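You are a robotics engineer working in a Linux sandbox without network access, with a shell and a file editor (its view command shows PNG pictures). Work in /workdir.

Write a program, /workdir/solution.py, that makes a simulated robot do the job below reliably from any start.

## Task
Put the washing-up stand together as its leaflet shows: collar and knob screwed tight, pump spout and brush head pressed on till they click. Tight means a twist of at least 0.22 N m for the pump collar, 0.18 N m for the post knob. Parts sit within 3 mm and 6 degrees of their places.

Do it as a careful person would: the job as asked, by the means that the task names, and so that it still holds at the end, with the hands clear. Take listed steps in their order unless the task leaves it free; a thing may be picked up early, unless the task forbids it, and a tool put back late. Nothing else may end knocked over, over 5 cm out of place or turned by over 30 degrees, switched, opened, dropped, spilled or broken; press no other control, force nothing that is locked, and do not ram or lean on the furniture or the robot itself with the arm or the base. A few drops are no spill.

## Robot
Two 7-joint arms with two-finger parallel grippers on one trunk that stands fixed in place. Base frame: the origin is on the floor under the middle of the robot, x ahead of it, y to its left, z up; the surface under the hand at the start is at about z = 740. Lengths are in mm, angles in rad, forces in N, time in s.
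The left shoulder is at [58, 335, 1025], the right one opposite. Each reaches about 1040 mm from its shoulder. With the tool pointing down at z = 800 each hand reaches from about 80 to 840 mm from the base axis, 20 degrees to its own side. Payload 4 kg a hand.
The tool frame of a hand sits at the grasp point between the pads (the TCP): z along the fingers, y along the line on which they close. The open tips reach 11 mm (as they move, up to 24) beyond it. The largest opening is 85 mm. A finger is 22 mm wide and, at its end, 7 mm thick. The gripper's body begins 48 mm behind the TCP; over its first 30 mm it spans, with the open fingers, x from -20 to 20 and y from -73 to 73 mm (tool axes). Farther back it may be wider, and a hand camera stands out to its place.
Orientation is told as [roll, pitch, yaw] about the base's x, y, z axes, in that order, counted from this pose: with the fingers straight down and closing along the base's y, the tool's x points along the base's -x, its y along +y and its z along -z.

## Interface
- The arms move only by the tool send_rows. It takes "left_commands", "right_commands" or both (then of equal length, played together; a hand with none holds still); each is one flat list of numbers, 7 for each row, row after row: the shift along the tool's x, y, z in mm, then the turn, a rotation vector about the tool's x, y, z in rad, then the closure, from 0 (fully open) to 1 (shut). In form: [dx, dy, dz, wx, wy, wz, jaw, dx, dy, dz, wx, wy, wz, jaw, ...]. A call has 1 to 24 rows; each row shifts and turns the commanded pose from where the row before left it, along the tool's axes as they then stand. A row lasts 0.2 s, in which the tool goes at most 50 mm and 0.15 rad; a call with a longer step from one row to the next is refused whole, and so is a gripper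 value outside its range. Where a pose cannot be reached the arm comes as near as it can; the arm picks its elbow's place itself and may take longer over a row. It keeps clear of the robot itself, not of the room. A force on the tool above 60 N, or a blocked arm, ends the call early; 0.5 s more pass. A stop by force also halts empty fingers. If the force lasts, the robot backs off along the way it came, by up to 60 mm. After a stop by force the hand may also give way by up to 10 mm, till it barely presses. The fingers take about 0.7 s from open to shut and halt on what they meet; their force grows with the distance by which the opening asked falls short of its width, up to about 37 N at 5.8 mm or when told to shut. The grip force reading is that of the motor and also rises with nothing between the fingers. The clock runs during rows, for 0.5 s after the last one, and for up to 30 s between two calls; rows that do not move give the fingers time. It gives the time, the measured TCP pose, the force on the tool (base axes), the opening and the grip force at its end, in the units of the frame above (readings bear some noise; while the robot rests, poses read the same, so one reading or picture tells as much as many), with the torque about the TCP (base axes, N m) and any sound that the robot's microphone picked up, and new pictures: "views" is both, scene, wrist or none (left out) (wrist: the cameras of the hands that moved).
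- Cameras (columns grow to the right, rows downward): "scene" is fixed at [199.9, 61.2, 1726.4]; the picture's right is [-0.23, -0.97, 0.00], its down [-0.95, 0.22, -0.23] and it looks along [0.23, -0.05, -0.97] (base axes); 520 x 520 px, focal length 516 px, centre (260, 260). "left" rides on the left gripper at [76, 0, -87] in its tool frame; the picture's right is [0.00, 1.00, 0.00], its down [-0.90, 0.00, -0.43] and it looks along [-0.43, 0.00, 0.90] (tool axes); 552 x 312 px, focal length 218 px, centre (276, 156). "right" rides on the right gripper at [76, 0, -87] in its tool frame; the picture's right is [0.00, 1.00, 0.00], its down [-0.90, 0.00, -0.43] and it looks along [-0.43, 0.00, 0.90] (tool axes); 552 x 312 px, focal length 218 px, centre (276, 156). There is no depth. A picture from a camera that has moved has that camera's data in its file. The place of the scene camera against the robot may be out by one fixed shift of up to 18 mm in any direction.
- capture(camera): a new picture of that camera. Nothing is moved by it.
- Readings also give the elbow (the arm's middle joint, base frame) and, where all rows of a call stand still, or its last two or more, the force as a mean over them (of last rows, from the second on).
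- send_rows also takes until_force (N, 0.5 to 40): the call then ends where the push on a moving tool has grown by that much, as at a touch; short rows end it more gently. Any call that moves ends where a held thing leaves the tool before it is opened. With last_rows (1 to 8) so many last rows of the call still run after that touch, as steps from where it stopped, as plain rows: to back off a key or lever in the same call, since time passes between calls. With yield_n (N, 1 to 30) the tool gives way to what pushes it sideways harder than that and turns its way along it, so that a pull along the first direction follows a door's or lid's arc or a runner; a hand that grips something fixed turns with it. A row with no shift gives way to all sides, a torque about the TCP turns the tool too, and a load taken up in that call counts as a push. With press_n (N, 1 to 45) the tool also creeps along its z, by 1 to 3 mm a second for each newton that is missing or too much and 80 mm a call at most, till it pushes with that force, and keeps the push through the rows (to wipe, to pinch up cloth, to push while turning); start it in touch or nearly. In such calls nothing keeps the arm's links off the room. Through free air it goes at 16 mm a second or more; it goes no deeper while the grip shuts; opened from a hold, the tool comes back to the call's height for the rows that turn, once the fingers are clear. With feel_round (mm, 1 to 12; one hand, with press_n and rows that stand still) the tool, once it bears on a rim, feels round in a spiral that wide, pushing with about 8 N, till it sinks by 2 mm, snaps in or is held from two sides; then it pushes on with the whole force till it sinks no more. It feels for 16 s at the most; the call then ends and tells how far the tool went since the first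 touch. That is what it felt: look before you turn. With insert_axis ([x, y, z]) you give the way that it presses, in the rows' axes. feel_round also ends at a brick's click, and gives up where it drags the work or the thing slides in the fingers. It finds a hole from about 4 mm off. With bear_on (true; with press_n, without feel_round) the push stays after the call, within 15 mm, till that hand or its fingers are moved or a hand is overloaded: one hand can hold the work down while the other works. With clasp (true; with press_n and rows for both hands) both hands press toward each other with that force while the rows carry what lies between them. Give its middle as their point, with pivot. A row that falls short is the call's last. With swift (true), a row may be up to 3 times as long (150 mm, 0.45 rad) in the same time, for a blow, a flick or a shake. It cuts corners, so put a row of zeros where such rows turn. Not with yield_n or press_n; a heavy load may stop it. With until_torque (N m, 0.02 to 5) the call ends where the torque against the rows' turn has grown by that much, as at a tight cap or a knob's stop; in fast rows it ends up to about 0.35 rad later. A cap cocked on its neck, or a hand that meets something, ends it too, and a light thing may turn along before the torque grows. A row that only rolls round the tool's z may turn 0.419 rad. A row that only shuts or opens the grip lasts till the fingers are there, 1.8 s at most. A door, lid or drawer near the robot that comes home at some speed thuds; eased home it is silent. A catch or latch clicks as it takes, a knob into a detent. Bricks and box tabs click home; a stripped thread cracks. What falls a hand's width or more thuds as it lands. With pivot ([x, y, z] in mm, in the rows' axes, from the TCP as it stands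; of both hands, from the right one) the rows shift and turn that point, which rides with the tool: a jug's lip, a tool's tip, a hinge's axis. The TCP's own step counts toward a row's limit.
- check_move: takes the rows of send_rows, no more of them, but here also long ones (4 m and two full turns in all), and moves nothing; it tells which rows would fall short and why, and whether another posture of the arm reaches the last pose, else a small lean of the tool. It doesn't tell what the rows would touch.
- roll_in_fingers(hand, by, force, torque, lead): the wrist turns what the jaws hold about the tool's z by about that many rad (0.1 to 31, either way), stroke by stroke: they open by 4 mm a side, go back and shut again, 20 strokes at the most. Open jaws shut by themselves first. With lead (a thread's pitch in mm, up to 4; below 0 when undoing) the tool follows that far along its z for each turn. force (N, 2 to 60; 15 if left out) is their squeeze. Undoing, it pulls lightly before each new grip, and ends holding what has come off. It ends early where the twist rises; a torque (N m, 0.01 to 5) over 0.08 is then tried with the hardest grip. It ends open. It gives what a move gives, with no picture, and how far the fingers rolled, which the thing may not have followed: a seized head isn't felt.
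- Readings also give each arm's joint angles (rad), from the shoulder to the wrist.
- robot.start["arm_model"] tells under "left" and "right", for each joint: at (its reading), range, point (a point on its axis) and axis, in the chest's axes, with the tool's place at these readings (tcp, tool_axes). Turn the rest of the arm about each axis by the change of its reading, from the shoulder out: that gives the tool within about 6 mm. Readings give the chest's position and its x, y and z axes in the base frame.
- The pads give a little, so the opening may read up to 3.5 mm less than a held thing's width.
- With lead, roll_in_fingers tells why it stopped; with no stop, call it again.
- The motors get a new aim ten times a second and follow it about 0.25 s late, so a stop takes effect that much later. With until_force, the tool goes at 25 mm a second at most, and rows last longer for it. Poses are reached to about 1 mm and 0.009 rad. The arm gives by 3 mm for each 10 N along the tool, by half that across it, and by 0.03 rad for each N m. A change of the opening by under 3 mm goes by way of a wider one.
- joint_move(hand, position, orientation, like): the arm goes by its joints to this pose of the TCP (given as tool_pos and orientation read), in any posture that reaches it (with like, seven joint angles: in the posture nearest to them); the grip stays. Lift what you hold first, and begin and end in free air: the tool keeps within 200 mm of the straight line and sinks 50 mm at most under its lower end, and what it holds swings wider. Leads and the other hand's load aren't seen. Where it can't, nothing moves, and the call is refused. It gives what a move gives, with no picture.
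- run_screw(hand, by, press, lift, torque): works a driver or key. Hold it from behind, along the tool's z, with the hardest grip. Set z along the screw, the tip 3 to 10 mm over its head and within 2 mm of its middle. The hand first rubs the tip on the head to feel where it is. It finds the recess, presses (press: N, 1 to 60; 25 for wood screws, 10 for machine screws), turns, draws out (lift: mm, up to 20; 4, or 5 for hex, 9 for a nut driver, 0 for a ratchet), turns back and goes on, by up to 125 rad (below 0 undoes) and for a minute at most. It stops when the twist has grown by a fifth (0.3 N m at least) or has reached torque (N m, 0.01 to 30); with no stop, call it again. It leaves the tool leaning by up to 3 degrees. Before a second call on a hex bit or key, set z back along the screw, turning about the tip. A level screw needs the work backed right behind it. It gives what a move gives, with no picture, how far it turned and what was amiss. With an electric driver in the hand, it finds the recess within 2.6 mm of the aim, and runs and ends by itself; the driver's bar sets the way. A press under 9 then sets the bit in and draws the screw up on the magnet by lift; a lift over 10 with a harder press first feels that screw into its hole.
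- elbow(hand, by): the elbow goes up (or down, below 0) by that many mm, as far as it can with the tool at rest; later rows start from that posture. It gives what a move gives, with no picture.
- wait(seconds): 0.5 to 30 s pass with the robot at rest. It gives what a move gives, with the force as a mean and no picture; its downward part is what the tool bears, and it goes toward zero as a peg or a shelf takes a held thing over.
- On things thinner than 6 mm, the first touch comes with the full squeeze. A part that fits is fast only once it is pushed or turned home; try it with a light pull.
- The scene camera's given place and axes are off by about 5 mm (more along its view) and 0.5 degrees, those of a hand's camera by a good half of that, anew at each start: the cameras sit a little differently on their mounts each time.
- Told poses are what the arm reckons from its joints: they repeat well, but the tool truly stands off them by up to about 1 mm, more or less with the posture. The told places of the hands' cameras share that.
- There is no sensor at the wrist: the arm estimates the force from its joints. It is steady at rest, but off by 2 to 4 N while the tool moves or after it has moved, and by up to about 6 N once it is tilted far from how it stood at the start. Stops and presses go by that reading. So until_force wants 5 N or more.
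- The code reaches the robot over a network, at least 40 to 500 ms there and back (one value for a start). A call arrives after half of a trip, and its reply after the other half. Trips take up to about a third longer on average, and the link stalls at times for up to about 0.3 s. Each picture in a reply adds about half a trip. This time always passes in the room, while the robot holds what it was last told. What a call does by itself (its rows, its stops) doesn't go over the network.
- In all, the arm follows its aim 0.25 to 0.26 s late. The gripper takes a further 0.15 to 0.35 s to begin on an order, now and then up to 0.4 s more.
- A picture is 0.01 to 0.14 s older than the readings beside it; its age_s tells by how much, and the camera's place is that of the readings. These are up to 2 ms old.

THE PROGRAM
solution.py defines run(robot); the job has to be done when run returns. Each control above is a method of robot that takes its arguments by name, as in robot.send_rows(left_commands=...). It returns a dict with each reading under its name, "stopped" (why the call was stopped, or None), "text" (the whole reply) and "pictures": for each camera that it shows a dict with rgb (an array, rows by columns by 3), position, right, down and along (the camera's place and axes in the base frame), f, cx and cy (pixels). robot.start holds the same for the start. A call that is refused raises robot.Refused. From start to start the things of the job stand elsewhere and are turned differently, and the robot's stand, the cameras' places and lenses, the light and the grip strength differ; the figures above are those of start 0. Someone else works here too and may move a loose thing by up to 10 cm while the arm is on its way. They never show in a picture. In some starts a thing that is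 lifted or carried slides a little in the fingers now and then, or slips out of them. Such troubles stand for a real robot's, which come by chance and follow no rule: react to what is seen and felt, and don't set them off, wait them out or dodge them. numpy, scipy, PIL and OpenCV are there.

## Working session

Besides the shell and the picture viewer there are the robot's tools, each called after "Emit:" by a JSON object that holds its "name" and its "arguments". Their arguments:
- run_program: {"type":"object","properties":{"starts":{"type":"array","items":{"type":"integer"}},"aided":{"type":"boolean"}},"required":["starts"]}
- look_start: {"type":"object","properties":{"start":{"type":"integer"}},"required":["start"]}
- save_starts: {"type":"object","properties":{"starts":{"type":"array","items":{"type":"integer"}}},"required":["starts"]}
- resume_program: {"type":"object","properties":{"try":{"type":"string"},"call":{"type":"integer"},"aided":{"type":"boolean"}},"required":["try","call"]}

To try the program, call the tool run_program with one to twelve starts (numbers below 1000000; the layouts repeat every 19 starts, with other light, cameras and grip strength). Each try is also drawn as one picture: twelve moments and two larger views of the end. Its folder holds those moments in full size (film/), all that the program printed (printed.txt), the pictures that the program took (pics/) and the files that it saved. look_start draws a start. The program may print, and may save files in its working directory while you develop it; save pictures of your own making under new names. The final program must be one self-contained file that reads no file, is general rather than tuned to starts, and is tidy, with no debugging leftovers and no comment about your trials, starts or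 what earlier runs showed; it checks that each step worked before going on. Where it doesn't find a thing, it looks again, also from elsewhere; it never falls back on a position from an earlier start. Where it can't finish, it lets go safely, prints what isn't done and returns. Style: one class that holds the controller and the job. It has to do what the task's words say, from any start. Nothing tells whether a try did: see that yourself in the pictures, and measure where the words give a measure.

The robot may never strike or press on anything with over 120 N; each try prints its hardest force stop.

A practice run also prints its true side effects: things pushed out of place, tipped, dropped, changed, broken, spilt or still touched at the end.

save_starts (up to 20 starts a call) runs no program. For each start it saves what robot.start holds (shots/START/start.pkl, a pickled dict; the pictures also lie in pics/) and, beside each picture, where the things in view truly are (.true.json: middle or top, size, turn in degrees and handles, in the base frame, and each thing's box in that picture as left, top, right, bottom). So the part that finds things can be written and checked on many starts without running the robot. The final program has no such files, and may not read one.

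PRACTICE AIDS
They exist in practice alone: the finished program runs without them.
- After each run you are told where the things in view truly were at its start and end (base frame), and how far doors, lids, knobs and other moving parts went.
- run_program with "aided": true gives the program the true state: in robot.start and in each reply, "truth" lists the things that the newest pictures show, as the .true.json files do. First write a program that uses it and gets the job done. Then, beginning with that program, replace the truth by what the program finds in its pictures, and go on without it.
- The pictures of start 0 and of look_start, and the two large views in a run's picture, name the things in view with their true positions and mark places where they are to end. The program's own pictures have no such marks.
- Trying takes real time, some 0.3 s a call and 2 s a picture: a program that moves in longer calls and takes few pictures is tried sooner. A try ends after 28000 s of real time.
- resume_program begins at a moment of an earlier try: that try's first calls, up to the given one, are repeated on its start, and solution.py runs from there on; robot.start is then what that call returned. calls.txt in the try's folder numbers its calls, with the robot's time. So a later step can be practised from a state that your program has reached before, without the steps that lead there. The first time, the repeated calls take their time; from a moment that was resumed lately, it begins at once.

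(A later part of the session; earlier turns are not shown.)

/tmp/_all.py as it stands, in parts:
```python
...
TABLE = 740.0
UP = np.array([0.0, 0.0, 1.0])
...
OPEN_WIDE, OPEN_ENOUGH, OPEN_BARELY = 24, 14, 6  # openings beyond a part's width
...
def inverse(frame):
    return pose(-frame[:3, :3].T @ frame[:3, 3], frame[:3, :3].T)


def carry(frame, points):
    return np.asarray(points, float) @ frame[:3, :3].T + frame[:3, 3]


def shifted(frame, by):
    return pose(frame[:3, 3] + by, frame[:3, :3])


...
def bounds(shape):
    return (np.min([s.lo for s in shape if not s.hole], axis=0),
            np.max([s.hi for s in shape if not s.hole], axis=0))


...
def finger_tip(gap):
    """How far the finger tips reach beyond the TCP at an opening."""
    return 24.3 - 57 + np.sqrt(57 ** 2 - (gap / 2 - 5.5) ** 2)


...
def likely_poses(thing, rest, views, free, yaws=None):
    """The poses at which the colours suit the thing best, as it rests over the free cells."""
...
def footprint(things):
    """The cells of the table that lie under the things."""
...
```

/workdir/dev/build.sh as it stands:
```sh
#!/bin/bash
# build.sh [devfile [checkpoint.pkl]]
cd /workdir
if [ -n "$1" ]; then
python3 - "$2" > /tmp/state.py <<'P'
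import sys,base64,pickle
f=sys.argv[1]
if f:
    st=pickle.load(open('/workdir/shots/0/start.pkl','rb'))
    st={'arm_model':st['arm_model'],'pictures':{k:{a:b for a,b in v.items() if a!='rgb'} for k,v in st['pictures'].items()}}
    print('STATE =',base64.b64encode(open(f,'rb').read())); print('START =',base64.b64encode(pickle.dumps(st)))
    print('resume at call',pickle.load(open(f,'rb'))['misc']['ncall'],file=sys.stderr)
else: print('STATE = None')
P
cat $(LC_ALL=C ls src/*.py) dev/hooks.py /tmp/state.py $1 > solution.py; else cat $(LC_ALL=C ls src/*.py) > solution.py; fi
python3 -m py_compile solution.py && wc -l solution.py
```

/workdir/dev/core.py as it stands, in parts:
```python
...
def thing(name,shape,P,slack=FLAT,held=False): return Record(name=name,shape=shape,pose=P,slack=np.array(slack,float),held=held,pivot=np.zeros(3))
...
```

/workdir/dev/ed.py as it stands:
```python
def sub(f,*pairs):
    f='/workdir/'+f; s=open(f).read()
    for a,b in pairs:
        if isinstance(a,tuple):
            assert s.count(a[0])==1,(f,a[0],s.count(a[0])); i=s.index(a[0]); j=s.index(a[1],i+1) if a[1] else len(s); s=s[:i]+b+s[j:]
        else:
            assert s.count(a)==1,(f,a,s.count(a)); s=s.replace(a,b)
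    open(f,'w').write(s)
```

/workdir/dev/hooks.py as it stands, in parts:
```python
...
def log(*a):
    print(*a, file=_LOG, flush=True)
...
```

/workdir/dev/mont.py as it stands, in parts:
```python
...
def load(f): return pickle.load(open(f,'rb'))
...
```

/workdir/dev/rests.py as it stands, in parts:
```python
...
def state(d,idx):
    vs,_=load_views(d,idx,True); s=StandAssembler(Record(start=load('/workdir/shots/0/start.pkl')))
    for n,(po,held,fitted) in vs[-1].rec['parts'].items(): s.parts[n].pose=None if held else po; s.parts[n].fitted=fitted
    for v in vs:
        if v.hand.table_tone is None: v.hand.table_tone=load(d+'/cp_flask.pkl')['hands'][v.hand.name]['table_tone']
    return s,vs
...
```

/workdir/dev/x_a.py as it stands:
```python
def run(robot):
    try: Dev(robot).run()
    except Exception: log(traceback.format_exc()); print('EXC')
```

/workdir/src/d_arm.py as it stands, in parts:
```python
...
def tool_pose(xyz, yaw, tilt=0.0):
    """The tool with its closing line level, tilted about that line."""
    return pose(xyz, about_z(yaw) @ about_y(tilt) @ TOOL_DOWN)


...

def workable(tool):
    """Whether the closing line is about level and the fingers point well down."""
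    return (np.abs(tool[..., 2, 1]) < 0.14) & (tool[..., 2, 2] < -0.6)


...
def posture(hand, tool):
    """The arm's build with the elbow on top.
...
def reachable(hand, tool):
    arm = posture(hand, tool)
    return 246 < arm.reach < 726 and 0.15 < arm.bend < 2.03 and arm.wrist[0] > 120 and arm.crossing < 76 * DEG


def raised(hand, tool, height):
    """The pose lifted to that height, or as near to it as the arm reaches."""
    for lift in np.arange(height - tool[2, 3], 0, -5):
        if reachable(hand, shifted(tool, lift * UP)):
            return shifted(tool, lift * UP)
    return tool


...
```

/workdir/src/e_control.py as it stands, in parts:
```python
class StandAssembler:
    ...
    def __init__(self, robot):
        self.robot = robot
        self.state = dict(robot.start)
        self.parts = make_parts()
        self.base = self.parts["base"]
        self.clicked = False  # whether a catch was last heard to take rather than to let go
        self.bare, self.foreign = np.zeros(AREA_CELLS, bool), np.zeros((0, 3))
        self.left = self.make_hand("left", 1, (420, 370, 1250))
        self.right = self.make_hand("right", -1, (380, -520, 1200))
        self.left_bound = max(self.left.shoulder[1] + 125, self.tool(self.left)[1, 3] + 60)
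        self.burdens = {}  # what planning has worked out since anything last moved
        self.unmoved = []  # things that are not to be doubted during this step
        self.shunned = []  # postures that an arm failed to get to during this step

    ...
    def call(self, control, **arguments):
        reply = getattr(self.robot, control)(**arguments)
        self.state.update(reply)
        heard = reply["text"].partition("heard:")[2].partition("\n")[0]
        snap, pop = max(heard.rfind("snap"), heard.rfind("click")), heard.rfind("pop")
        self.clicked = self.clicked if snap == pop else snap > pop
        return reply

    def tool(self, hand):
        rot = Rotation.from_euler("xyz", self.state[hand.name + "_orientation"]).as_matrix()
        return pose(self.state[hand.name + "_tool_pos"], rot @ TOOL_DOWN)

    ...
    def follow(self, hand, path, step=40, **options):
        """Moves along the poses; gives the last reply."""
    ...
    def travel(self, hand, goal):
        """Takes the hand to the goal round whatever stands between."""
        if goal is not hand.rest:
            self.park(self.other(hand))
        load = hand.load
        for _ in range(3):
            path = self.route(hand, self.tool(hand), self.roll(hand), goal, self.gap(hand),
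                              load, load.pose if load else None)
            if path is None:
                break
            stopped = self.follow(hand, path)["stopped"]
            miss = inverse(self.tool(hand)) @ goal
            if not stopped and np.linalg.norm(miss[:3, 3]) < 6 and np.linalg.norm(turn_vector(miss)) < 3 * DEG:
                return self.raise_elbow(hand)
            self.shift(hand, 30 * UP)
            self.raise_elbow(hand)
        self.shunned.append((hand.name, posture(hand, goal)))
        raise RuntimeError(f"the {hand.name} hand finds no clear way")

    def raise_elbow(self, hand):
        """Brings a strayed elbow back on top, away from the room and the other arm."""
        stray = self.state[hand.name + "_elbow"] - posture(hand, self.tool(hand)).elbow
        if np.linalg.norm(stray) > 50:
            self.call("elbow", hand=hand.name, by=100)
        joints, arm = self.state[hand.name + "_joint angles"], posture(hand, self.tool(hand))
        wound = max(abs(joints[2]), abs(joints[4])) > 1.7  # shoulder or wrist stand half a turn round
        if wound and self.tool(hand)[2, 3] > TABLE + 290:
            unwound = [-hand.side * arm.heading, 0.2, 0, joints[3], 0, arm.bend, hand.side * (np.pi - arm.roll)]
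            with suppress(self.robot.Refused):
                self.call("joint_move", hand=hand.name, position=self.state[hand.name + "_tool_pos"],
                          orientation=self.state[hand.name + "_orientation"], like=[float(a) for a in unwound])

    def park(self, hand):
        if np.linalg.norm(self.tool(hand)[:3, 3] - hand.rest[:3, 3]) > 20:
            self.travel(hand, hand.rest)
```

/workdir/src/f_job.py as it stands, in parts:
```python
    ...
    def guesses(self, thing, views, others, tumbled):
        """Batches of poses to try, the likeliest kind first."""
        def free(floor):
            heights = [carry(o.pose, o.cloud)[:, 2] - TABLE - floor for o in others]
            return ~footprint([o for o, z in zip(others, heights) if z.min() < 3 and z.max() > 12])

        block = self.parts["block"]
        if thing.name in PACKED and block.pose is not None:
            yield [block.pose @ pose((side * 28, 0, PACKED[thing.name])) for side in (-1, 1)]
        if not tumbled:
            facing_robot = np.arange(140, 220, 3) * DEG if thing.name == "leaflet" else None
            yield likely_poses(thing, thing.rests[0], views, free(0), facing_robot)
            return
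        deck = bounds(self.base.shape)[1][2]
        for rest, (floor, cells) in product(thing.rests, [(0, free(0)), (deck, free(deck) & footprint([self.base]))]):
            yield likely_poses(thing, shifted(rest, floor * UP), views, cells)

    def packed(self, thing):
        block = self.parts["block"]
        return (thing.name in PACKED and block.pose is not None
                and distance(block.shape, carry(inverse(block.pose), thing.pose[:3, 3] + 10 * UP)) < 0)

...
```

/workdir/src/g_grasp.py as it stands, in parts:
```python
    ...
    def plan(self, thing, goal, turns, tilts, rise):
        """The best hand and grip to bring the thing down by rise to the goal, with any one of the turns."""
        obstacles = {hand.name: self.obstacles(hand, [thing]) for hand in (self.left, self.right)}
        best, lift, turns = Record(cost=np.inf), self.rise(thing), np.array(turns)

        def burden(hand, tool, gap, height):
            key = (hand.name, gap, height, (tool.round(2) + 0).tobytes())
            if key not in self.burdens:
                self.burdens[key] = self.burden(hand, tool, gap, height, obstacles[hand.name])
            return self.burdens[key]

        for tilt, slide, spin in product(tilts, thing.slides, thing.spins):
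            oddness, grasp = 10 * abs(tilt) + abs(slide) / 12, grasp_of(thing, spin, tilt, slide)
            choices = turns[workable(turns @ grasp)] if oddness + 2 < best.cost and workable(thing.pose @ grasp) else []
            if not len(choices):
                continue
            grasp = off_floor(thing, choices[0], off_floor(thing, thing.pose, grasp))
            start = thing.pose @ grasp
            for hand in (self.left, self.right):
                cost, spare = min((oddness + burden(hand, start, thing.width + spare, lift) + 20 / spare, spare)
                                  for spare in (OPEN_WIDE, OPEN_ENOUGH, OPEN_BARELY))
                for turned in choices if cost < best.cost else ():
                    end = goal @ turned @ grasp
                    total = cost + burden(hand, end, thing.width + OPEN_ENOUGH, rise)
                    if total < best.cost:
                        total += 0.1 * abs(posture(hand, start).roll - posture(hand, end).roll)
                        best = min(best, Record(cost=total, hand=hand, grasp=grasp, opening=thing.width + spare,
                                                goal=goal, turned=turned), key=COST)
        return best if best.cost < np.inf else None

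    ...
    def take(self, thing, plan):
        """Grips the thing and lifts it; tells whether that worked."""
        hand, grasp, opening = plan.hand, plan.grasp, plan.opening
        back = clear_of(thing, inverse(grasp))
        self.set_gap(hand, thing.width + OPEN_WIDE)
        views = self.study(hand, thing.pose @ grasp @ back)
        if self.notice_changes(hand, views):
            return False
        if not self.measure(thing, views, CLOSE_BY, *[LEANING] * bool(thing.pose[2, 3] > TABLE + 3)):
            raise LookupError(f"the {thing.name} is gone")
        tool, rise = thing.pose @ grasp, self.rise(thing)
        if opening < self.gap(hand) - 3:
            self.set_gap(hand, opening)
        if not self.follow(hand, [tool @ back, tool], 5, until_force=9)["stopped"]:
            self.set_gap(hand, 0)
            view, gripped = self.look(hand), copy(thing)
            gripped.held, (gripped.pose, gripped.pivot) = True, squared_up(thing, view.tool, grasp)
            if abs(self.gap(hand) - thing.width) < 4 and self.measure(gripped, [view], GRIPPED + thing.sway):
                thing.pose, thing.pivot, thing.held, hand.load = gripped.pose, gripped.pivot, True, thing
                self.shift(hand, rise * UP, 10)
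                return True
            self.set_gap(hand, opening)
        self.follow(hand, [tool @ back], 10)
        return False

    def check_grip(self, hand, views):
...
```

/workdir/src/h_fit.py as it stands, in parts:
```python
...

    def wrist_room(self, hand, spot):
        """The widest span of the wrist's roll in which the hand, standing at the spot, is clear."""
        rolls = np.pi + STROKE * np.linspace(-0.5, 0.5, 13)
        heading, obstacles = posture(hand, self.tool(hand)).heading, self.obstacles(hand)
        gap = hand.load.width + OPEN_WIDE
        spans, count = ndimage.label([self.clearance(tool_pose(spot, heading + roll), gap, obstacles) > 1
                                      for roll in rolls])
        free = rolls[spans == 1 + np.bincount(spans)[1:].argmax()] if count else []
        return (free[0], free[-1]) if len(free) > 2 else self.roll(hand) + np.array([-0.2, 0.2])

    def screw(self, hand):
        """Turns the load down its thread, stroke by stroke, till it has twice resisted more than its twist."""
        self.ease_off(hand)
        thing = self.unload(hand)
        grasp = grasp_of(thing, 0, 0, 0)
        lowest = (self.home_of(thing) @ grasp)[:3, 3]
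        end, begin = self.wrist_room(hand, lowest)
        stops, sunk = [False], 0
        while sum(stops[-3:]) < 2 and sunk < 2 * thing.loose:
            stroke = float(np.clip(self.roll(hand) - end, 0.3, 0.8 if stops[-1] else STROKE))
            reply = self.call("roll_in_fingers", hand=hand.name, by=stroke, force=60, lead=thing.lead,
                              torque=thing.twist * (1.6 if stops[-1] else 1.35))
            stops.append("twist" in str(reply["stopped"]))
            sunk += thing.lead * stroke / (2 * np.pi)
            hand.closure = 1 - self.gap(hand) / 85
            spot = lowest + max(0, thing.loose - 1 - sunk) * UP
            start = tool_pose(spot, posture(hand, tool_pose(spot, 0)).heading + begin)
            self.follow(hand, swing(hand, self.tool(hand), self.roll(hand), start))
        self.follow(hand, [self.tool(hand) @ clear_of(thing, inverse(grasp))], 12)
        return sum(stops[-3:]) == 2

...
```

```bash
cd /workdir && python3 - <<'P'
import sys; sys.path.insert(0,'dev')
from ed import sub
sub('src/d_arm.py',('def workable(tool):','''def pinchable(thing, grasp):
    """Whether the fingers close on the thing's width rather than on a wider piece of it."""
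    x, y, z = carry(inverse(grasp), thing.cloud).T
    return not np.any((np.abs(x) < 11) & (z < finger_tip(thing.width)) & (np.abs(y) > thing.width / 2 + 1.5))


def workable(tool):'''),('0.15 < arm.bend < 2.03','0.25 < arm.bend < 2.03'))
sub('src/g_grasp.py',('''            for hand in (self.left, self.right):
                cost, spare''','''            for hand in (self.left, self.right) if pinchable(thing, grasp) else ():
                cost, spare'''),
('''        self.follow(hand, [tool @ back], 10)
        return False''','''        self.follow(hand, [tool @ back], 10)
        self.shunned.append((hand.name, posture(hand, tool)))
        return False'''))
sub('src/e_control.py',('''        for _ in range(3):
            path = self.route''','''        for _ in range(3):
            self.unwind(hand)
            path = self.route'''),
('''postures that an arm failed to get to during this step''','''postures in which an arm failed during this step'''),
(('        joints, arm = self.state[hand.name + "_joint angles"], posture','    def park('),'''
    def unwind(self, hand):
        """Turns back a shoulder or wrist that stands half a turn round, high above the table."""
        joints = self.state[hand.name + "_joint angles"]
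        if abs(joints[2]) > 1.7 or abs(joints[4]) > 1.7 and joints[5] < 0:
            spot = [430.0, 190.0 * hand.side, TABLE + 340]
            self.follow(hand, [raised(hand, self.tool(hand), spot[2])])
            arm = posture(hand, tool_pose(spot, np.pi))
            unwound = [-hand.side * arm.heading, 0.2, 0, 1.5, 0, arm.bend, hand.side * (np.pi - arm.roll)]
            with suppress(self.robot.Refused):
                self.call("joint_move", hand=hand.name, position=spot, orientation=[0, 0, np.pi],
                          like=[float(angle) for angle in unwound])

'''))
sub('src/f_job.py',(('        deck = bounds(self.base.shape)[1][2]','    def packed('),'''        floors = [(0, free(0))]
        for support in (o for o in others if o.name in ("base", "block")):
            top = bounds(support.shape)[1][2]
            floors.append((top, free(top) & footprint([support])))
        for rest, (floor, cells) in product(thing.rests, floors):
            yield likely_poses(thing, shifted(rest, floor * UP), views, cells)

'''))
P
cat dev/plans.py dev/par.sh; grep -h ' j3 -\?\(1\.[7-9]\|2\.\|3\.\)' runs/019*/log.txt runs/022*/log.txt | wc -l; for d in runs/019* runs/022*; do echo -n "$d: "; grep -c ' j3 -\?\(1\.[7-9]\|2\.\|3\.\)' $d/log.txt; done | grep -v ': 0'
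```

```text
exec(open('/workdir/dev/off.py').read())
gt=load('/workdir/dev/gt.pkl'); st0=load('/workdir/shots/0/start.pkl')
def scene(st):
    s=StandAssembler(Record(start=st0)); vs,hands=load_views(SURVEYS[st])
    for h in hands.values(): h.mount=gt[st]['mounts'][h.name]; h.table_tone=table_tone([v for v in vs if v.hand is h])
    for n,p in gt[st]['poses'].items(): s.parts[n].pose=p
    s.parts['leaflet'].pose=s.parts['leaflet'].pose@pose((0,148.5,0))
    s.map_table(vs); return s
def dry(s,t,verbose=False):
    out=[]
    for k in range(5):
        s.burdens.clear(); d=s.plan_home(t); p=d or s.plan_detour(t)
        if not p: out.append('NONE'); break
        h=p.hand; g=inverse(p.grasp); a=t.pose@p.grasp; b=shifted(p.goal@p.turned@p.grasp,((t.depth if d else 0)+HOVER)*UP); hov=a@clear_of(t,g)
        r1=s.route(h,h.rest,posture(h,h.rest).roll,hov,p.opening); a2=shifted(a,s.rise(t)*UP); r2=s.route(h,a2,posture(h,a2).roll,b,t.width,t,g)
        tilt=round(180-lean_of(p.grasp)/DEG); w=''
        if d and t.twist:
            h.load=t; t.held=True; s.tool=lambda hh: b; w=np.ptp(s.wrist_room(h,(p.goal@p.grasp)[:3,3])); w='' if w>2.39 else f' span{w:.1f}'; h.load=None; t.held=False
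        if p.cost>9 or tilt or not d or not r1 or not r2 or w or verbose: out.append(f"{'' if d else 'detour'+str(p.goal[:2,3])}{h.name[0]}{p.cost:.0f}/{tilt}/{p.opening-t.width:.0f}/{np.hypot(*carry(p.grasp,(0,0,finger_tip(t.width)-t.bite))[:2]):.0f}{'' if r1 else ' NOROUTE1'}{'' if r2 else ' NOROUTE2'}{w}")
        t.pose=p.goal@p.turned
        if d: break
    return out
if __name__=='__main__':
  for st in map(int,sys.argv[1:]):
    s=scene(st); line=[]; t0=time.time()
    for n in STEPS:
        o=dry(s,s.parts[n]); s.parts[n].fitted=True
        if o: line.append(n+':'+','.join(o))
    print(st,round(time.time()-t0),*line,flush=True)
#!/bin/bash
cd /workdir; export OMP_NUM_THREADS=1
python3 $1 19 20 21 22 23 24 25 26 27 28 > /tmp/a.txt 2>&1 &
python3 $1 29 30 31 32 33 34 35 36 37 > /tmp/b.txt 2>&1; wait; cat /tmp/a.txt /tmp/b.txt
39
runs/022_start64: 3
runs/022_start66: 36
```

```bash
cd /workdir && dev/par.sh dev/plans.py; dev/build.sh dev/x_a.py
```

```text
19 8 insert:r10/10/24/0 spout:l7/10/24/0
20 8 insert:r9/10/24/0 collar:r10/0/24/0
21 10 insert:l10/10/24/0
22 5 insert:r11/10/24/0
23 8 grid:l9/10/24/0 insert:l10/10/24/0
24 8 insert:r10/10/24/0
25 10 grid:l7/10/24/0 insert:detour[537. 293.]l66/80/24/0,l18/42/24/0
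26 7 insert:l18/42/24/0 head:r5/10/24/0 bar:l8/10/24/0
27 10 grid:l10/10/24/0 insert:l10/10/24/0
28 10 flask:l4/10/24/0 insert:l10/10/24/0 bar:l12/0/14/30
29 8 insert:r10/10/24/0
30 8 insert:l12/20/24/0 post:r7/10/24/0
31 8 grid:r10/0/24/10 insert:r11/10/24/0 spout:l5/10/24/0
32 9 grid:r10/0/24/0 insert:l19/42/24/0 post:l5/10/24/0 knob:detour[381. -61.]l39/10/24/0
33 10 insert:r10/10/24/0 head:r6/10/24/0
34 11 insert:r9/10/24/0
35 9 insert:r10/10/24/0 spout:l7/10/24/0
36 9 insert:l11/10/24/0
37 5 grid:l8/10/24/0 pot:r8/10/24/0 insert:r20/42/24/0
1693 solution.py
```

Emit:
{"name": "run_program", "arguments": {"starts": [76,77,78,79,80,81,82,83,84,85,89,94], "aided": true}}

```text
start 76: the program ran to its end; ended at 545 s after 256 calls; force stops 0; side effects: wu collar is still touched; picture: runs/024_start76/film.png
truly, at the start (base frame, mm): stand base middle [516.0, 54.0, 753.0], turned -90.0 degrees; soap flask middle [506.0, 309.0, 787.0], turned 169.0 degrees; pump insert middle [516.0, -165.0, 798.0], turned -91.0 degrees; sponge grid middle [385.0, 175.0, 748.0], turned -154.0 degrees; brush pot middle [626.0, -131.0, 761.0], turned 124.0 degrees; brush handle middle [644.0, -211.0, 801.0], turned -10.0 degrees; square post middle [515.0, -221.0, 867.0], turned -91.0 degrees; cloth bar middle [411.0, -69.0, 753.0], turned -97.0 degrees; pump collar middle [622.0, 328.0, 748.0], turned -6.0 degrees; pump spout middle [391.0, 299.0, 752.0], turned 85.0 degrees; brush head middle [337.0, -44.0, 758.0], turned 32.0 degrees; post knob middle [661.0, -44.0, 749.0], turned -98.0 degrees; packing block middle [516.0, -193.0, 775.0], turned -91.0 degrees; link piece middle [645.0, -295.0, 747.0], turned -90.0 degrees
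truly, at the end (base frame, mm): stand base middle [516.0, 54.0, 753.0], turned -90.0 degrees; soap flask middle [504.0, 139.0, 799.0], turned -180.0 degrees; pump insert middle [504.0, 139.0, 822.0], turned -9.0 degrees; sponge grid middle [492.0, 54.0, 768.0], turned -90.0 degrees; brush pot middle [503.0, -31.0, 773.0], turned 105.0 degrees; brush handle middle [504.0, -31.0, 820.0], turned 6.0 degrees; square post middle [515.0, -221.0, 867.0], turned -91.0 degrees; cloth bar middle [411.0, -69.0, 753.0], turned -97.0 degrees; pump collar middle [504.0, 139.0, 851.0], turned -11.0 degrees; pump spout middle [391.0, 299.0, 752.0], turned 85.0 degrees; brush head middle [337.0, -44.0, 758.0], turned 32.0 degrees; post knob middle [661.0, -44.0, 749.0], turned -98.0 degrees; stand leaflet middle [829.0, 121.0, 873.0], turned -87.0 degrees; packing block middle [516.0, -193.0, 775.0], turned -91.0 degrees
EXC

start 77: the program ran to its end; ended at 470 s after 252 calls; force stops 0; side effects: wu collar is still touched; picture: runs/024_start77/film.png
truly, at the start (base frame, mm): stand base middle [465.0, 72.0, 753.0], turned 81.0 degrees; soap flask middle [622.0, 311.0, 787.0], turned 6.0 degrees; pump insert middle [546.0, -123.0, 798.0], turned -102.0 degrees; sponge grid middle [329.0, 111.0, 748.0], turned 9.0 degrees; brush pot middle [423.0, -137.0, 761.0], turned 129.0 degrees; brush handle middle [316.0, -299.0, 801.0], turned 153.0 degrees; square post middle [535.0, -178.0, 867.0], turned -102.0 degrees; cloth bar middle [320.0, -84.0, 753.0], turned 106.0 degrees; pump collar middle [307.0, 330.0, 748.0], turned 41.0 degrees; pump spout middle [435.0, 350.0, 752.0], turned -89.0 degrees; brush head middle [409.0, -241.0, 758.0],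 turned 46.0 degrees; post knob middle [238.0, -175.0, 749.0], turned -158.0 degrees; packing block middle [541.0, -150.0, 775.0], turned -102.0 degrees; link piece middle [545.0, -295.0, 747.0], turned -90.0 degrees; stand leaflet middle [751.0, 9.0, 873.0], turned -105.0 degrees; power block middle [615.0, -297.0, 751.0], turned -90.0 degrees
truly, at the end (base frame, mm): stand base middle [465.0, 72.0, 753.0], turned 81.0 degrees; soap flask middle [463.0, -14.0, 799.0], turned -10.0 degrees; pump insert middle [463.0, -14.0, 822.0], turned -130.0 degrees; sponge grid middle [490.0, 68.0, 768.0], turned 81.0 degrees; brush pot middle [493.0, 154.0, 773.0], turned 140.0 degrees; brush handle middle [493.0, 155.0, 820.0], turned -165.0 degrees; square post middle [535.0, -178.0, 867.0], turned -102.0 degrees; cloth bar middle [320.0, -84.0, 753.0], turned 106.0 degrees; pump collar middle [463.0, -14.0, 852.0], turned 37.0 degrees; pump spout middle [435.0, 350.0, 752.0], turned -89.0 degrees; brush head middle [409.0, -241.0, 758.0], turned 46.0 degrees; post knob middle [238.0, -175.0, 749.0], turned -158.0 degrees; packing block middle [541.0, -150.0, 775.0], turned -102.0 degrees; stand leaflet middle [751.0, 9.0, 873.0], turned -105.0 degrees; power block middle [615.0, -297.0, 751.0], turned -90.0 degrees; link piece middle [685.0, -300.0, 747.0], turned -90.0 degrees
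EXC

start 78: the program ran to its end; ended at 453 s after 258 calls; force stops 0; side effects: wu collar is still touched; picture: runs/024_start78/film.png
truly, at the start (base frame, mm): stand base middle [482.0, 78.0, 753.0], turned -89.0 degrees; soap flask middle [555.0, 361.0, 787.0], turned 175.0 degrees; pump insert middle [524.0, -100.0, 798.0], turned -102.0 degrees; sponge grid middle [349.0, 216.0, 748.0], turned -66.0 degrees; brush pot middle [420.0, -280.0, 761.0], turned 129.0 degrees; brush handle middle [596.0, -32.0, 801.0], turned -46.0 degrees; square post middle [513.0, -154.0, 867.0], turned -102.0 degrees; cloth bar middle [383.0, 44.0, 753.0], turned -96.0 degrees; pump collar middle [373.0, 307.0, 748.0], turned -54.0 degrees; pump spout middle [316.0, 90.0, 752.0], turned -10.0 degrees; brush head middle [619.0, 41.0, 758.0], turned 143.0 degrees; post knob middle [453.0, 346.0, 749.0], turned -172.0 degrees; packing block middle [518.0, -127.0, 775.0], turned -102.0 degrees; link piece middle [595.0, -245.0, 747.0], turned -90.0 degrees; power block middle [665.0, -247.0, 751.0], turned -90.0 degrees
truly, at the end (base frame, mm): stand base middle [482.0, 78.0, 753.0], turned -89.0 degrees; soap flask middle [468.0, 163.0, 799.0], turned -179.0 degrees; pump insert middle [468.0, 162.0, 822.0], turned -162.0 degrees; sponge grid middle [457.0, 77.0, 768.0], turned -89.0 degrees; brush pot middle [470.0, -7.0, 773.0], turned 160.0 degrees; brush handle middle [470.0, -7.0, 820.0], turned -38.0 degrees; square post middle [513.0, -154.0, 867.0], turned -102.0 degrees; cloth bar middle [383.0, 44.0, 753.0], turned -96.0 degrees; pump collar middle [468.0, 163.0, 851.0], turned -61.0 degrees; pump spout middle [316.0, 90.0, 752.0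], turned -10.0 degrees; brush head middle [619.0, 41.0, 758.0], turned 143.0 degrees; post knob middle [453.0, 346.0, 749.0], turned -172.0 degrees; packing block middle [518.0, -127.0, 775.0], turned -102.0 degrees; stand leaflet middle [783.0, 129.0, 873.0], turned -95.0 degrees; link piece middle [595.0, -245.0, 747.0], turned -90.0 degrees
EXC

start 79: the program ran to its end; ended at 535 s after 277 calls; force stops 0; side effects: wu collar is still touched; picture: runs/024_start79/film.png
truly, at the start (base frame, mm): stand base middle [512.0, 57.0, 753.0], turned -93.0 degrees; soap flask middle [635.0, 155.0, 787.0], turned 19.0 degrees; pump insert middle [655.0, -129.0, 798.0], turned -70.0 degrees; sponge grid middle [453.0, 330.0, 748.0], turned -78.0 degrees; brush pot middle [527.0, -323.0, 761.0], turned -57.0 degrees; brush handle middle [374.0, -255.0, 801.0], turned -25.0 degrees; square post middle [674.0, -181.0, 867.0], turned -70.0 degrees; cloth bar middle [378.0, 99.0, 753.0], turned -112.0 degrees; pump collar middle [620.0, -33.0, 748.0], turned -62.0 degrees; pump spout middle [576.0, 305.0, 752.0], turned -137.0 degrees; brush head middle [445.0, -178.0, 758.0], turned 57.0 degrees; post knob middle [363.0, 262.0, 749.0], turned -24.0 degrees; packing block middle [665.0, -155.0, 775.0], turned -70.0 degrees; link piece middle [645.0, -295.0, 747.0], turned -90.0 degrees
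truly, at the end (base frame, mm): stand base middle [512.0, 57.0, 753.0], turned -93.0 degrees; soap flask middle [505.0, 143.0, 799.0], turned -3.0 degrees; pump insert middle [504.0, 143.0, 822.0], turned -18.0 degrees; sponge grid middle [489.0, 58.0, 768.0], turned -92.0 degrees; brush pot middle [495.0, -27.0, 773.0], turned -25.0 degrees; brush handle middle [495.0, -27.0, 820.0], turned -6.0 degrees; square post middle [674.0, -181.0, 867.0], turned -70.0 degrees; cloth bar middle [378.0, 99.0, 753.0], turned -112.0 degrees; pump collar middle [504.0, 143.0, 852.0], turned -35.0 degrees; pump spout middle [576.0, 305.0, 752.0], turned -137.0 degrees; brush head middle [445.0, -178.0, 758.0], turned 57.0 degrees; post knob middle [363.0, 262.0, 749.0], turned -24.0 degrees; stand leaflet middle [828.0, 149.0, 873.0], turned -77.0 degrees; packing block middle [665.0, -155.0, 775.0], turned -70.0 degrees
EXC

start 80: the program ran to its end; ended at 486 s after 259 calls; force stops 0; side effects: wu collar is still touched; picture: runs/024_start80/film.png
truly, at the start (base frame, mm): stand base middle [535.0, 35.0, 753.0], turned -90.0 degrees; soap flask middle [491.0, 292.0, 787.0], turned -112.0 degrees; pump insert middle [527.0, -135.0, 798.0], turned -100.0 degrees; sponge grid middle [361.0, 259.0, 748.0], turned 92.0 degrees; brush pot middle [405.0, -278.0, 761.0], turned 44.0 degrees; brush handle middle [489.0, -293.0, 801.0], turned -71.0 degrees; square post middle [517.0, -190.0, 867.0], turned -100.0 degrees; cloth bar middle [380.0, -38.0, 753.0], turned 46.0 degrees; pump collar middle [645.0, 91.0, 748.0], turned -32.0 degrees; pump spout middle [620.0, 270.0, 752.0], turned 127.0 degrees; brush head middle [416.0, 104.0, 758.0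], turned -24.0 degrees; post knob middle [414.0, -173.0, 749.0], turned -75.0 degrees; packing block middle [522.0, -163.0, 775.0], turned -100.0 degrees; link piece middle [645.0, -295.0, 747.0], turned -90.0 degrees; power block middle [715.0, -297.0, 751.0], turned -90.0 degrees; stand leaflet middle [836.0, 79.0, 873.0], turned -75.0 degrees
truly, at the end (base frame, mm): stand base middle [535.0, 35.0, 753.0], turned -90.0 degrees; soap flask middle [523.0, 120.0, 799.0], turned -90.0 degrees; pump insert middle [523.0, 121.0, 822.0], turned -179.0 degrees; sponge grid middle [511.0, 35.0, 768.0], turned 90.0 degrees; brush pot middle [522.0, -49.0, 773.0], turned 57.0 degrees; brush handle middle [522.0, -49.0, 820.0], turned -45.0 degrees; square post middle [517.0, -190.0, 867.0], turned -100.0 degrees; cloth bar middle [380.0, -38.0, 753.0], turned 46.0 degrees; pump collar middle [523.0, 120.0, 851.0], turned -28.0 degrees; pump spout middle [620.0, 270.0, 752.0], turned 127.0 degrees; brush head middle [416.0, 104.0, 758.0], turned -24.0 degrees; post knob middle [414.0, -173.0, 749.0], turned -75.0 degrees; packing block middle [522.0, -163.0, 775.0], turned -100.0 degrees; stand leaflet middle [836.0, 79.0, 873.0], turned -75.0 degrees; link piece middle [645.0, -295.0, 747.0], turned -90.0 degrees
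EXC

start 81: the program ran to its end; ended at 645 s after 315 calls; force stops 0; side effects: wu collar is still touched; picture: runs/024_start81/film.png
truly, at the start (base frame, mm): stand base middle [540.0, 38.0, 753.0], turned -91.0 degrees; soap flask middle [611.0, 289.0, 787.0], turned 168.0 degrees; pump insert middle [527.0, -157.0, 798.0], turned -103.0 degrees; sponge grid middle [357.0, 193.0, 748.0], turned 103.0 degrees; brush pot middle [663.0, 20.0, 761.0], turned 85.0 degrees; brush handle middle [387.0, -12.0, 801.0], turned -18.0 degrees; square post middle [514.0, -212.0, 867.0], turned -103.0 degrees; cloth bar middle [376.0, -176.0, 753.0], turned 90.0 degrees; pump collar middle [660.0, 182.0, 748.0], turned 73.0 degrees; pump spout middle [387.0, 93.0, 752.0], turned 85.0 degrees; brush head middle [645.0, -176.0, 758.0], turned 123.0 degrees; post knob middle [466.0, 324.0, 749.0], turned 164.0 degrees; packing block middle [520.0, -184.0, 775.0], turned -103.0 degrees; link piece middle [645.0, -295.0, 747.0], turned -90.0 degrees; stand leaflet middle [828.0, 81.0, 873.0], turned -86.0 degrees; power block middle [715.0, -297.0, 751.0], turned -90.0 degrees
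truly, at the end (base frame, mm): stand base middle [538.0, 38.0, 753.0], turned -90.0 degrees; soap flask middle [526.0, 123.0, 799.0], turned -179.0 degrees; pump insert middle [526.0, 124.0, 822.0], turned -78.0 degrees; sponge grid middle [513.0, 38.0, 768.0], turned 90.0 degrees; brush pot middle [525.0, -47.0, 773.0], turned 70.0 degrees; brush handle middle [525.0, -47.0, 820.0], turned -33.0 degrees; square post middle [514.0, -212.0, 867.0], turned -103.0 degrees; cloth bar middle [376.0, -176.0, 753.0], turned 90.0 degrees; pump collar middle [526.0, 123.0, 851.0], turned 122.0 degrees; pump spout middle [387.0, 93.0, 752.0], turned 85.0 degrees; brush head middle [645.0, -176.0, 758.0], turned 123.0 degrees; post knob middle [466.0, 324.0, 749.0], turned 164.0 degrees; stand leaflet middle [828.0, 81.0, 873.0], turned -86.0 degrees; packing block middle [520.0, -184.0, 775.0], turned -103.0 degrees
EXC

start 82: the program ran to its end; ended at 560 s after 277 calls; force stops 0; side effects: wu collar is still touched; picture: runs/024_start82/film.png
truly, at the start (base frame, mm): stand base middle [431.0, 43.0, 753.0], turned -92.0 degrees; soap flask middle [553.0, 339.0, 787.0], turned 87.0 degrees; pump insert middle [524.0, -129.0, 750.0], turned -60.0 degrees; sponge grid middle [395.0, 342.0, 748.0], turned 151.0 degrees; brush pot middle [342.0, -203.0, 761.0], turned -71.0 degrees; brush handle middle [554.0, 97.0, 801.0], turned 77.0 degrees; square post middle [474.0, -237.0, 867.0], turned -101.0 degrees; cloth bar middle [262.0, -192.0, 753.0], turned 95.0 degrees; pump collar middle [315.0, 136.0, 748.0], turned 171.0 degrees; pump spout middle [346.0, 218.0, 752.0], turned -6.0 degrees; brush head middle [301.0, 52.0, 758.0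], turned 30.0 degrees; post knob middle [432.0, 249.0, 749.0], turned -172.0 degrees; packing block middle [479.0, -210.0, 775.0], turned -101.0 degrees; stand leaflet middle [715.0, 41.0, 873.0], turned -93.0 degrees; link piece middle [545.0, -295.0, 747.0], turned -90.0 degrees; power block middle [615.0, -297.0, 751.0], turned -90.0 degrees
truly, at the end (base frame, mm): stand base middle [431.0, 43.0, 753.0], turned -92.0 degrees; soap flask middle [422.0, 129.0, 799.0], turned 88.0 degrees; pump insert middle [422.0, 129.0, 822.0], turned -171.0 degrees; sponge grid middle [407.0, 43.0, 768.0], turned 88.0 degrees; brush pot middle [415.0, -42.0, 773.0], turned -74.0 degrees; brush handle middle [415.0, -41.0, 820.0], turned 78.0 degrees; square post middle [474.0, -237.0, 867.0], turned -101.0 degrees; cloth bar middle [262.0, -192.0, 753.0], turned 95.0 degrees; pump collar middle [422.0, 129.0, 851.0], turned -142.0 degrees; pump spout middle [346.0, 218.0, 752.0], turned -6.0 degrees; brush head middle [301.0, 52.0, 758.0], turned 30.0 degrees; post knob middle [432.0, 249.0, 749.0], turned -172.0 degrees; stand leaflet middle [715.0, 41.0, 873.0], turned -93.0 degrees; packing block middle [479.0, -210.0, 775.0], turned -101.0 degrees
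EXC

start 83: the program ran to its end; ended at 589 s after 291 calls; force stops 0; side effects: wu collar is still touched; picture: runs/024_start83/film.png
truly, at the start (base frame, mm): stand base middle [427.0, 79.0, 753.0], turned -88.0 degrees; soap flask middle [563.0, 63.0, 787.0], turned -161.0 degrees; pump insert middle [548.0, -72.0, 750.0], turned -21.0 degrees; sponge grid middle [548.0, 319.0, 748.0], turned -88.0 degrees; brush pot middle [316.0, -87.0, 761.0], turned 157.0 degrees; brush handle middle [324.0, 60.0, 801.0], turned -120.0 degrees; square post middle [495.0, -148.0, 867.0], turned -108.0 degrees; cloth bar middle [368.0, 299.0, 753.0], turned -93.0 degrees; pump collar middle [280.0, 210.0, 748.0], turned 91.0 degrees; pump spout middle [285.0, 118.0, 752.0], turned 100.0 degrees; brush head middle [397.0, -320.0, 758.0], turned -153.0 degrees; post knob middle [293.0, -175.0, 749.0], turned -33.0 degrees; packing block middle [504.0, -121.0, 775.0], turned -108.0 degrees; link piece middle [545.0, -295.0, 747.0], turned -90.0 degrees; power block middle [615.0, -297.0, 751.0], turned -90.0 degrees; stand leaflet middle [734.0, 56.0, 873.0], turned -97.0 degrees
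truly, at the end (base frame, mm): stand base middle [427.0, 79.0, 753.0], turned -88.0 degrees; soap flask middle [413.0, 163.0, 799.0], turned -178.0 degrees; pump insert middle [413.0, 163.0, 822.0], turned -24.0 degrees; sponge grid middle [403.0, 78.0, 768.0], turned -88.0 degrees; brush pot middle [415.0, -7.0, 773.0], turned -159.0 degrees; brush handle middle [416.0, -7.0, 820.0], turned -124.0 degrees; cloth bar middle [368.0, 299.0, 753.0], turned -93.0 degrees; pump collar middle [413.0, 163.0, 854.0], turned 66.0 degrees; pump spout middle [334.0, 29.0, 752.0], turned 85.0 degrees; brush head middle [397.0, -320.0, 758.0], turned -153.0 degrees; post knob middle [293.0, -175.0, 749.0], turned -33.0 degrees; packing block middle [504.0, -121.0, 775.0], turned -108.0 degrees; stand leaflet middle [734.0, 56.0, 873.0], turned -97.0 degrees
EXC

start 84: the program ran to its end; ended at 469 s after 267 calls; force stops 0; side effects: wu collar is still touched; picture: runs/024_start84/film.png
truly, at the start (base frame, mm): stand base middle [422.0, 124.0, 753.0], turned -91.0 degrees; soap flask middle [548.0, 79.0, 787.0], turned 131.0 degrees; pump insert middle [563.0, -98.0, 798.0], turned -87.0 degrees; sponge grid middle [300.0, 340.0, 748.0], turned -132.0 degrees; brush pot middle [278.0, 120.0, 761.0], turned -34.0 degrees; brush handle middle [370.0, -141.0, 801.0], turned 107.0 degrees; square post middle [565.0, -154.0, 867.0], turned -87.0 degrees; cloth bar middle [280.0, -94.0, 753.0], turned 62.0 degrees; pump collar middle [561.0, 253.0, 748.0], turned 172.0 degrees; pump spout middle [550.0, 314.0, 752.0], turned -106.0 degrees; brush head middle [443.0, -194.0, 758.0], turned 104.0 degrees; post knob middle [271.0, 227.0, 749.0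], turned 104.0 degrees; packing block middle [564.0, -126.0, 775.0], turned -87.0 degrees
truly, at the end (base frame, mm): stand base middle [422.0, 124.0, 753.0], turned -91.0 degrees; soap flask middle [412.0, 208.0, 799.0], turned 179.0 degrees; pump insert middle [412.0, 208.0, 822.0], turned -168.0 degrees; sponge grid middle [398.0, 124.0, 768.0], turned 89.0 degrees; brush pot middle [407.0, 39.0, 773.0], turned -45.0 degrees; brush handle middle [408.0, 39.0, 820.0], turned 134.0 degrees; square post middle [565.0, -154.0, 867.0], turned -87.0 degrees; cloth bar middle [280.0, -94.0, 753.0], turned 62.0 degrees; pump collar middle [412.0, 208.0, 851.0], turned -134.0 degrees; pump spout middle [550.0, 314.0, 752.0], turned -106.0 degrees; brush head middle [443.0, -194.0, 758.0], turned 104.0 degrees; post knob middle [271.0, 227.0, 749.0], turned 104.0 degrees; stand leaflet middle [732.0, 78.0, 873.0], turned -98.0 degrees; packing block middle [564.0, -126.0, 775.0], turned -87.0 degrees
EXC

start 85: the program ran to its end; ended at 548 s after 256 calls; force stops 0; side effects: wu collar is still touched; picture: runs/024_start85/film.png
truly, at the start (base frame, mm): stand base middle [467.0, 109.0, 753.0], turned -89.0 degrees; soap flask middle [322.0, 260.0, 787.0], turned -107.0 degrees; pump insert middle [493.0, -85.0, 798.0], turned -89.0 degrees; sponge grid middle [623.0, 116.0, 748.0], turned -150.0 degrees; brush pot middle [334.0, -113.0, 761.0], turned 73.0 degrees; brush handle middle [286.0, -194.0, 801.0], turned 20.0 degrees; square post middle [494.0, -141.0, 867.0], turned -89.0 degrees; cloth bar middle [370.0, 35.0, 753.0], turned -90.0 degrees; pump collar middle [532.0, 319.0, 748.0], turned -131.0 degrees; pump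 spout middle [329.0, 142.0, 752.0], turned -4.0 degrees; brush head middle [373.0, -188.0, 758.0], turned 16.0 degrees; post knob middle [295.0, 21.0, 749.0], turned 43.0 degrees; packing block middle [494.0, -113.0, 775.0], turned -89.0 degrees; link piece middle [595.0, -245.0, 747.0], turned -90.0 degrees; power block middle [665.0, -247.0, 751.0], turned -90.0 degrees
truly, at the end (base frame, mm): stand base middle [467.0, 109.0, 753.0], turned -89.0 degrees; soap flask middle [454.0, 193.0, 799.0], turned -89.0 degrees; pump insert middle [455.0, 193.0, 822.0], turned -167.0 degrees; sponge grid middle [444.0, 108.0, 768.0], turned 91.0 degrees; brush pot middle [455.0, 23.0, 773.0], turned 98.0 degrees; brush handle middle [455.0, 23.0, 820.0], turned 35.0 degrees; square post middle [494.0, -141.0, 867.0], turned -89.0 degrees; cloth bar middle [370.0, 35.0, 753.0], turned -90.0 degrees; pump collar middle [454.0, 193.0, 851.0], turned -174.0 degrees; pump spout middle [329.0, 142.0, 752.0], turned -4.0 degrees; brush head middle [373.0, -188.0, 758.0], turned 16.0 degrees; post knob middle [295.0, 21.0, 749.0], turned 43.0 degrees; packing block middle [494.0, -113.0, 775.0], turned -89.0 degrees; stand leaflet middle [801.0, 44.0, 873.0], turned -85.0 degrees
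EXC

start 89: the program ran to its end; ended at 470 s after 258 calls; force stops 0; side effects: wu collar is still touched; picture: runs/024_start89/film.png
truly, at the start (base frame, mm): stand base middle [566.0, 133.0, 753.0], turned -86.0 degrees; soap flask middle [567.0, 349.0, 787.0], turned -1.0 degrees; pump insert middle [482.0, -32.0, 750.0], turned -105.0 degrees; sponge grid middle [301.0, 252.0, 748.0], turned 83.0 degrees; brush pot middle [445.0, -107.0, 761.0], turned 149.0 degrees; brush handle middle [452.0, -176.0, 801.0], turned -144.0 degrees; square post middle [549.0, -131.0, 867.0], turned -95.0 degrees; cloth bar middle [334.0, 33.0, 753.0], turned -120.0 degrees; pump collar middle [387.0, 180.0, 748.0], turned -167.0 degrees; pump spout middle [464.0, 486.0, 752.0], turned -34.0 degrees; brush head middle [299.0, -85.0, 758.0], turned -4.0 degrees; post knob middle [311.0, 345.0, 749.0], turned -179.0 degrees; packing block middle [551.0, -103.0, 775.0], turned -95.0 degrees
truly, at the end (base frame, mm): stand base middle [566.0, 133.0, 753.0], turned -86.0 degrees; soap flask middle [549.0, 216.0, 799.0], turned 3.0 degrees; pump insert middle [549.0, 216.0, 822.0], turned 50.0 degrees; sponge grid middle [542.0, 131.0, 768.0], turned 94.0 degrees; brush pot middle [558.0, 47.0, 773.0], turned 141.0 degrees; brush handle middle [558.0, 48.0, 820.0], turned -84.0 degrees; square post middle [549.0, -131.0, 867.0], turned -95.0 degrees; cloth bar middle [334.0, 33.0, 753.0], turned -120.0 degrees; pump collar middle [549.0, 216.0, 851.0], turned -113.0 degrees; pump spout middle [464.0, 486.0, 752.0], turned -34.0 degrees; brush head middle [299.0, -85.0, 758.0], turned -4.0 degrees; post knob middle [311.0, 345.0, 749.0],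 turned -179.0 degrees; stand leaflet middle [791.0, 195.0, 873.0], turned -92.0 degrees; packing block middle [552.0, -103.0, 775.0], turned -95.0 degrees; link piece middle [595.0, -195.0, 747.0], turned -90.0 degrees; power block middle [665.0, -197.0, 751.0], turned -90.0 degrees
EXC

start 94: the program ran to its end; ended at 446 s after 256 calls; force stops 0; side effects: wu collar is still touched; picture: runs/024_start94/film.png
truly, at the start (base frame, mm): stand base middle [429.0, 60.0, 753.0], turned -93.0 degrees; soap flask middle [551.0, 77.0, 787.0], turned 122.0 degrees; pump insert middle [528.0, -130.0, 750.0], turned 176.0 degrees; sponge grid middle [332.0, 267.0, 748.0], turned -21.0 degrees; brush pot middle [321.0, -275.0, 761.0], turned 157.0 degrees; brush handle middle [604.0, -238.0, 801.0], turned -108.0 degrees; square post middle [461.0, -262.0, 867.0], turned -80.0 degrees; cloth bar middle [325.0, -8.0, 753.0], turned -83.0 degrees; pump collar middle [288.0, 156.0, 748.0], turned -39.0 degrees; pump spout middle [538.0, 340.0, 752.0], turned 124.0 degrees; brush head middle [356.0, -155.0, 758.0], turned 124.0 degrees; post knob middle [371.0, 343.0, 749.0], turned 156.0 degrees; packing block middle [455.0, -234.0, 775.0], turned -80.0 degrees; stand leaflet middle [706.0, 31.0, 873.0], turned -88.0 degrees; link piece middle [545.0, -295.0, 747.0], turned -90.0 degrees; power block middle [615.0, -297.0, 751.0], turned -90.0 degrees
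truly, at the end (base frame, mm): stand base middle [429.0, 60.0, 753.0], turned -93.0 degrees; soap flask middle [421.0, 145.0, 799.0], turned 177.0 degrees; pump insert middle [422.0, 146.0, 822.0], turned -152.0 degrees; sponge grid middle [405.0, 60.0, 768.0], turned -93.0 degrees; brush pot middle [412.0, -24.0, 773.0], turned 170.0 degrees; brush handle middle [412.0, -24.0, 820.0], turned -67.0 degrees; square post middle [461.0, -262.0, 867.0], turned -80.0 degrees; cloth bar middle [325.0, -8.0, 753.0], turned -83.0 degrees; pump collar middle [421.0, 145.0, 851.0], turned 6.0 degrees; pump spout middle [538.0, 340.0, 752.0], turned 124.0 degrees; brush head middle [356.0, -155.0, 758.0], turned 124.0 degrees; post knob middle [371.0, 343.0, 749.0], turned 156.0 degrees; stand leaflet middle [706.0, 31.0, 873.0], turned -88.0 degrees; packing block middle [455.0, -234.0, 775.0], turned -80.0 degrees
EXC
```

```bash
cd /workdir && tail -5 runs/024_start76/log.txt | cut -c1-200; python3 - <<'P'
import sys; sys.path.insert(0,'dev')
from ed import sub
sub('src/h_fit.py',('def wrist_room(self, hand, spot):','def wrist_room(self, hand, spot, gap):'),('        gap = hand.load.width + OPEN_WIDE\n',''),('self.wrist_room(hand, lowest)','self.wrist_room(hand, lowest, thing.width + OPEN_WIDE)'))
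sub('dev/plans.py',('(p.goal@p.grasp)[:3,3]));','(p.goal@p.grasp)[:3,3],t.width+OPEN_WIDE));'))
P
cat > dev/ev.sh <<'P'
#!/bin/bash
# events of a run
for d in /workdir/runs/$1*; do echo "== ${d##*/}"; grep -E 'TAKE FAILED|SINK FAILED|FIND AGAIN|NOT IN PLACE|DROPPED|GAVE UP|PRINT|Error|left the tool|measure .* False|joint_move|thud|crack|pop|blocked|force on the tool' $d/log.txt | sed -E 's/^ +(#[0-9]+ [0-9]+s [a-z_]* [lr]) .* el -?[0-9]+/\1/' | cut -c1-${2:-130} | tr -s ' ' | head -${3:-14}; done
P
chmod +x dev/ev.sh; dev/ev.sh 024
```

```text
    gap = hand.load.width + OPEN_WIDE
          ^^^^^^^^^^^^^^^
AttributeError: 'NoneType' object has no attribute 'width'

PRINT EXC
== 024_start76
AttributeError: 'NoneType' object has no attribute 'width'
PRINT EXC
== 024_start77
AttributeError: 'NoneType' object has no attribute 'width'
PRINT EXC
== 024_start78
AttributeError: 'NoneType' object has no attribute 'width'
PRINT EXC
== 024_start79
FIND AGAIN grid at [452.8 330.2 748. ] y101.8 l0.0 | err [ 4.8 -57.8 0. ] y-74.0 l0
TAKE FAILED grid
AttributeError: 'NoneType' object has no attribute 'width'
PRINT EXC
== 024_start80
AttributeError: 'NoneType' object has no attribute 'width'
PRINT EXC
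== 024_start81
SINK FAILED flask at [526.7 121.8 801.6] y88.9 l0.2 | err [ 0.7 -1.2 2.6] y180.0 l0
#136 282s r stopped in row 8 (right hand): the held thing left the tool; the commanded pose is now the measured one
FIND AGAIN grid at [400.5 141.6 855.6] y100.5 l0.2 | err [ 35.5 -55.4 107.6] y123.0 l0
AttributeError: 'NoneType' object has no attribute 'width'
PRINT EXC
== 024_start82
AttributeError: 'NoneType' object has no attribute 'width'
PRINT EXC
== 024_start83
#168 327s l the left upper arm leant on something, up to 64 N stopped in row 20 (left hand): the arm was blocked (upper arm on so
FIND AGAIN spout at [284.3 117.2 752.1] y100.4 l0.0 | err [-49.7 88.2 0.1] y85.0 l0
TAKE FAILED collar
AttributeError: 'NoneType' object has no attribute 'width'
PRINT EXC
== 024_start84
SINK FAILED grid at [396.7 123.7 771.3] y-91.2 l1.3 | err [-0.3 -0.3 3.3] y89.0 l1
AttributeError: 'NoneType' object has no attribute 'width'
PRINT EXC
== 024_start85
AttributeError: 'NoneType' object has no attribute 'width'
PRINT EXC
== 024_start89
AttributeError: 'NoneType' object has no attribute 'width'
PRINT EXC
== 024_start94
AttributeError: 'NoneType' object has no attribute 'width'
PRINT EXC
```

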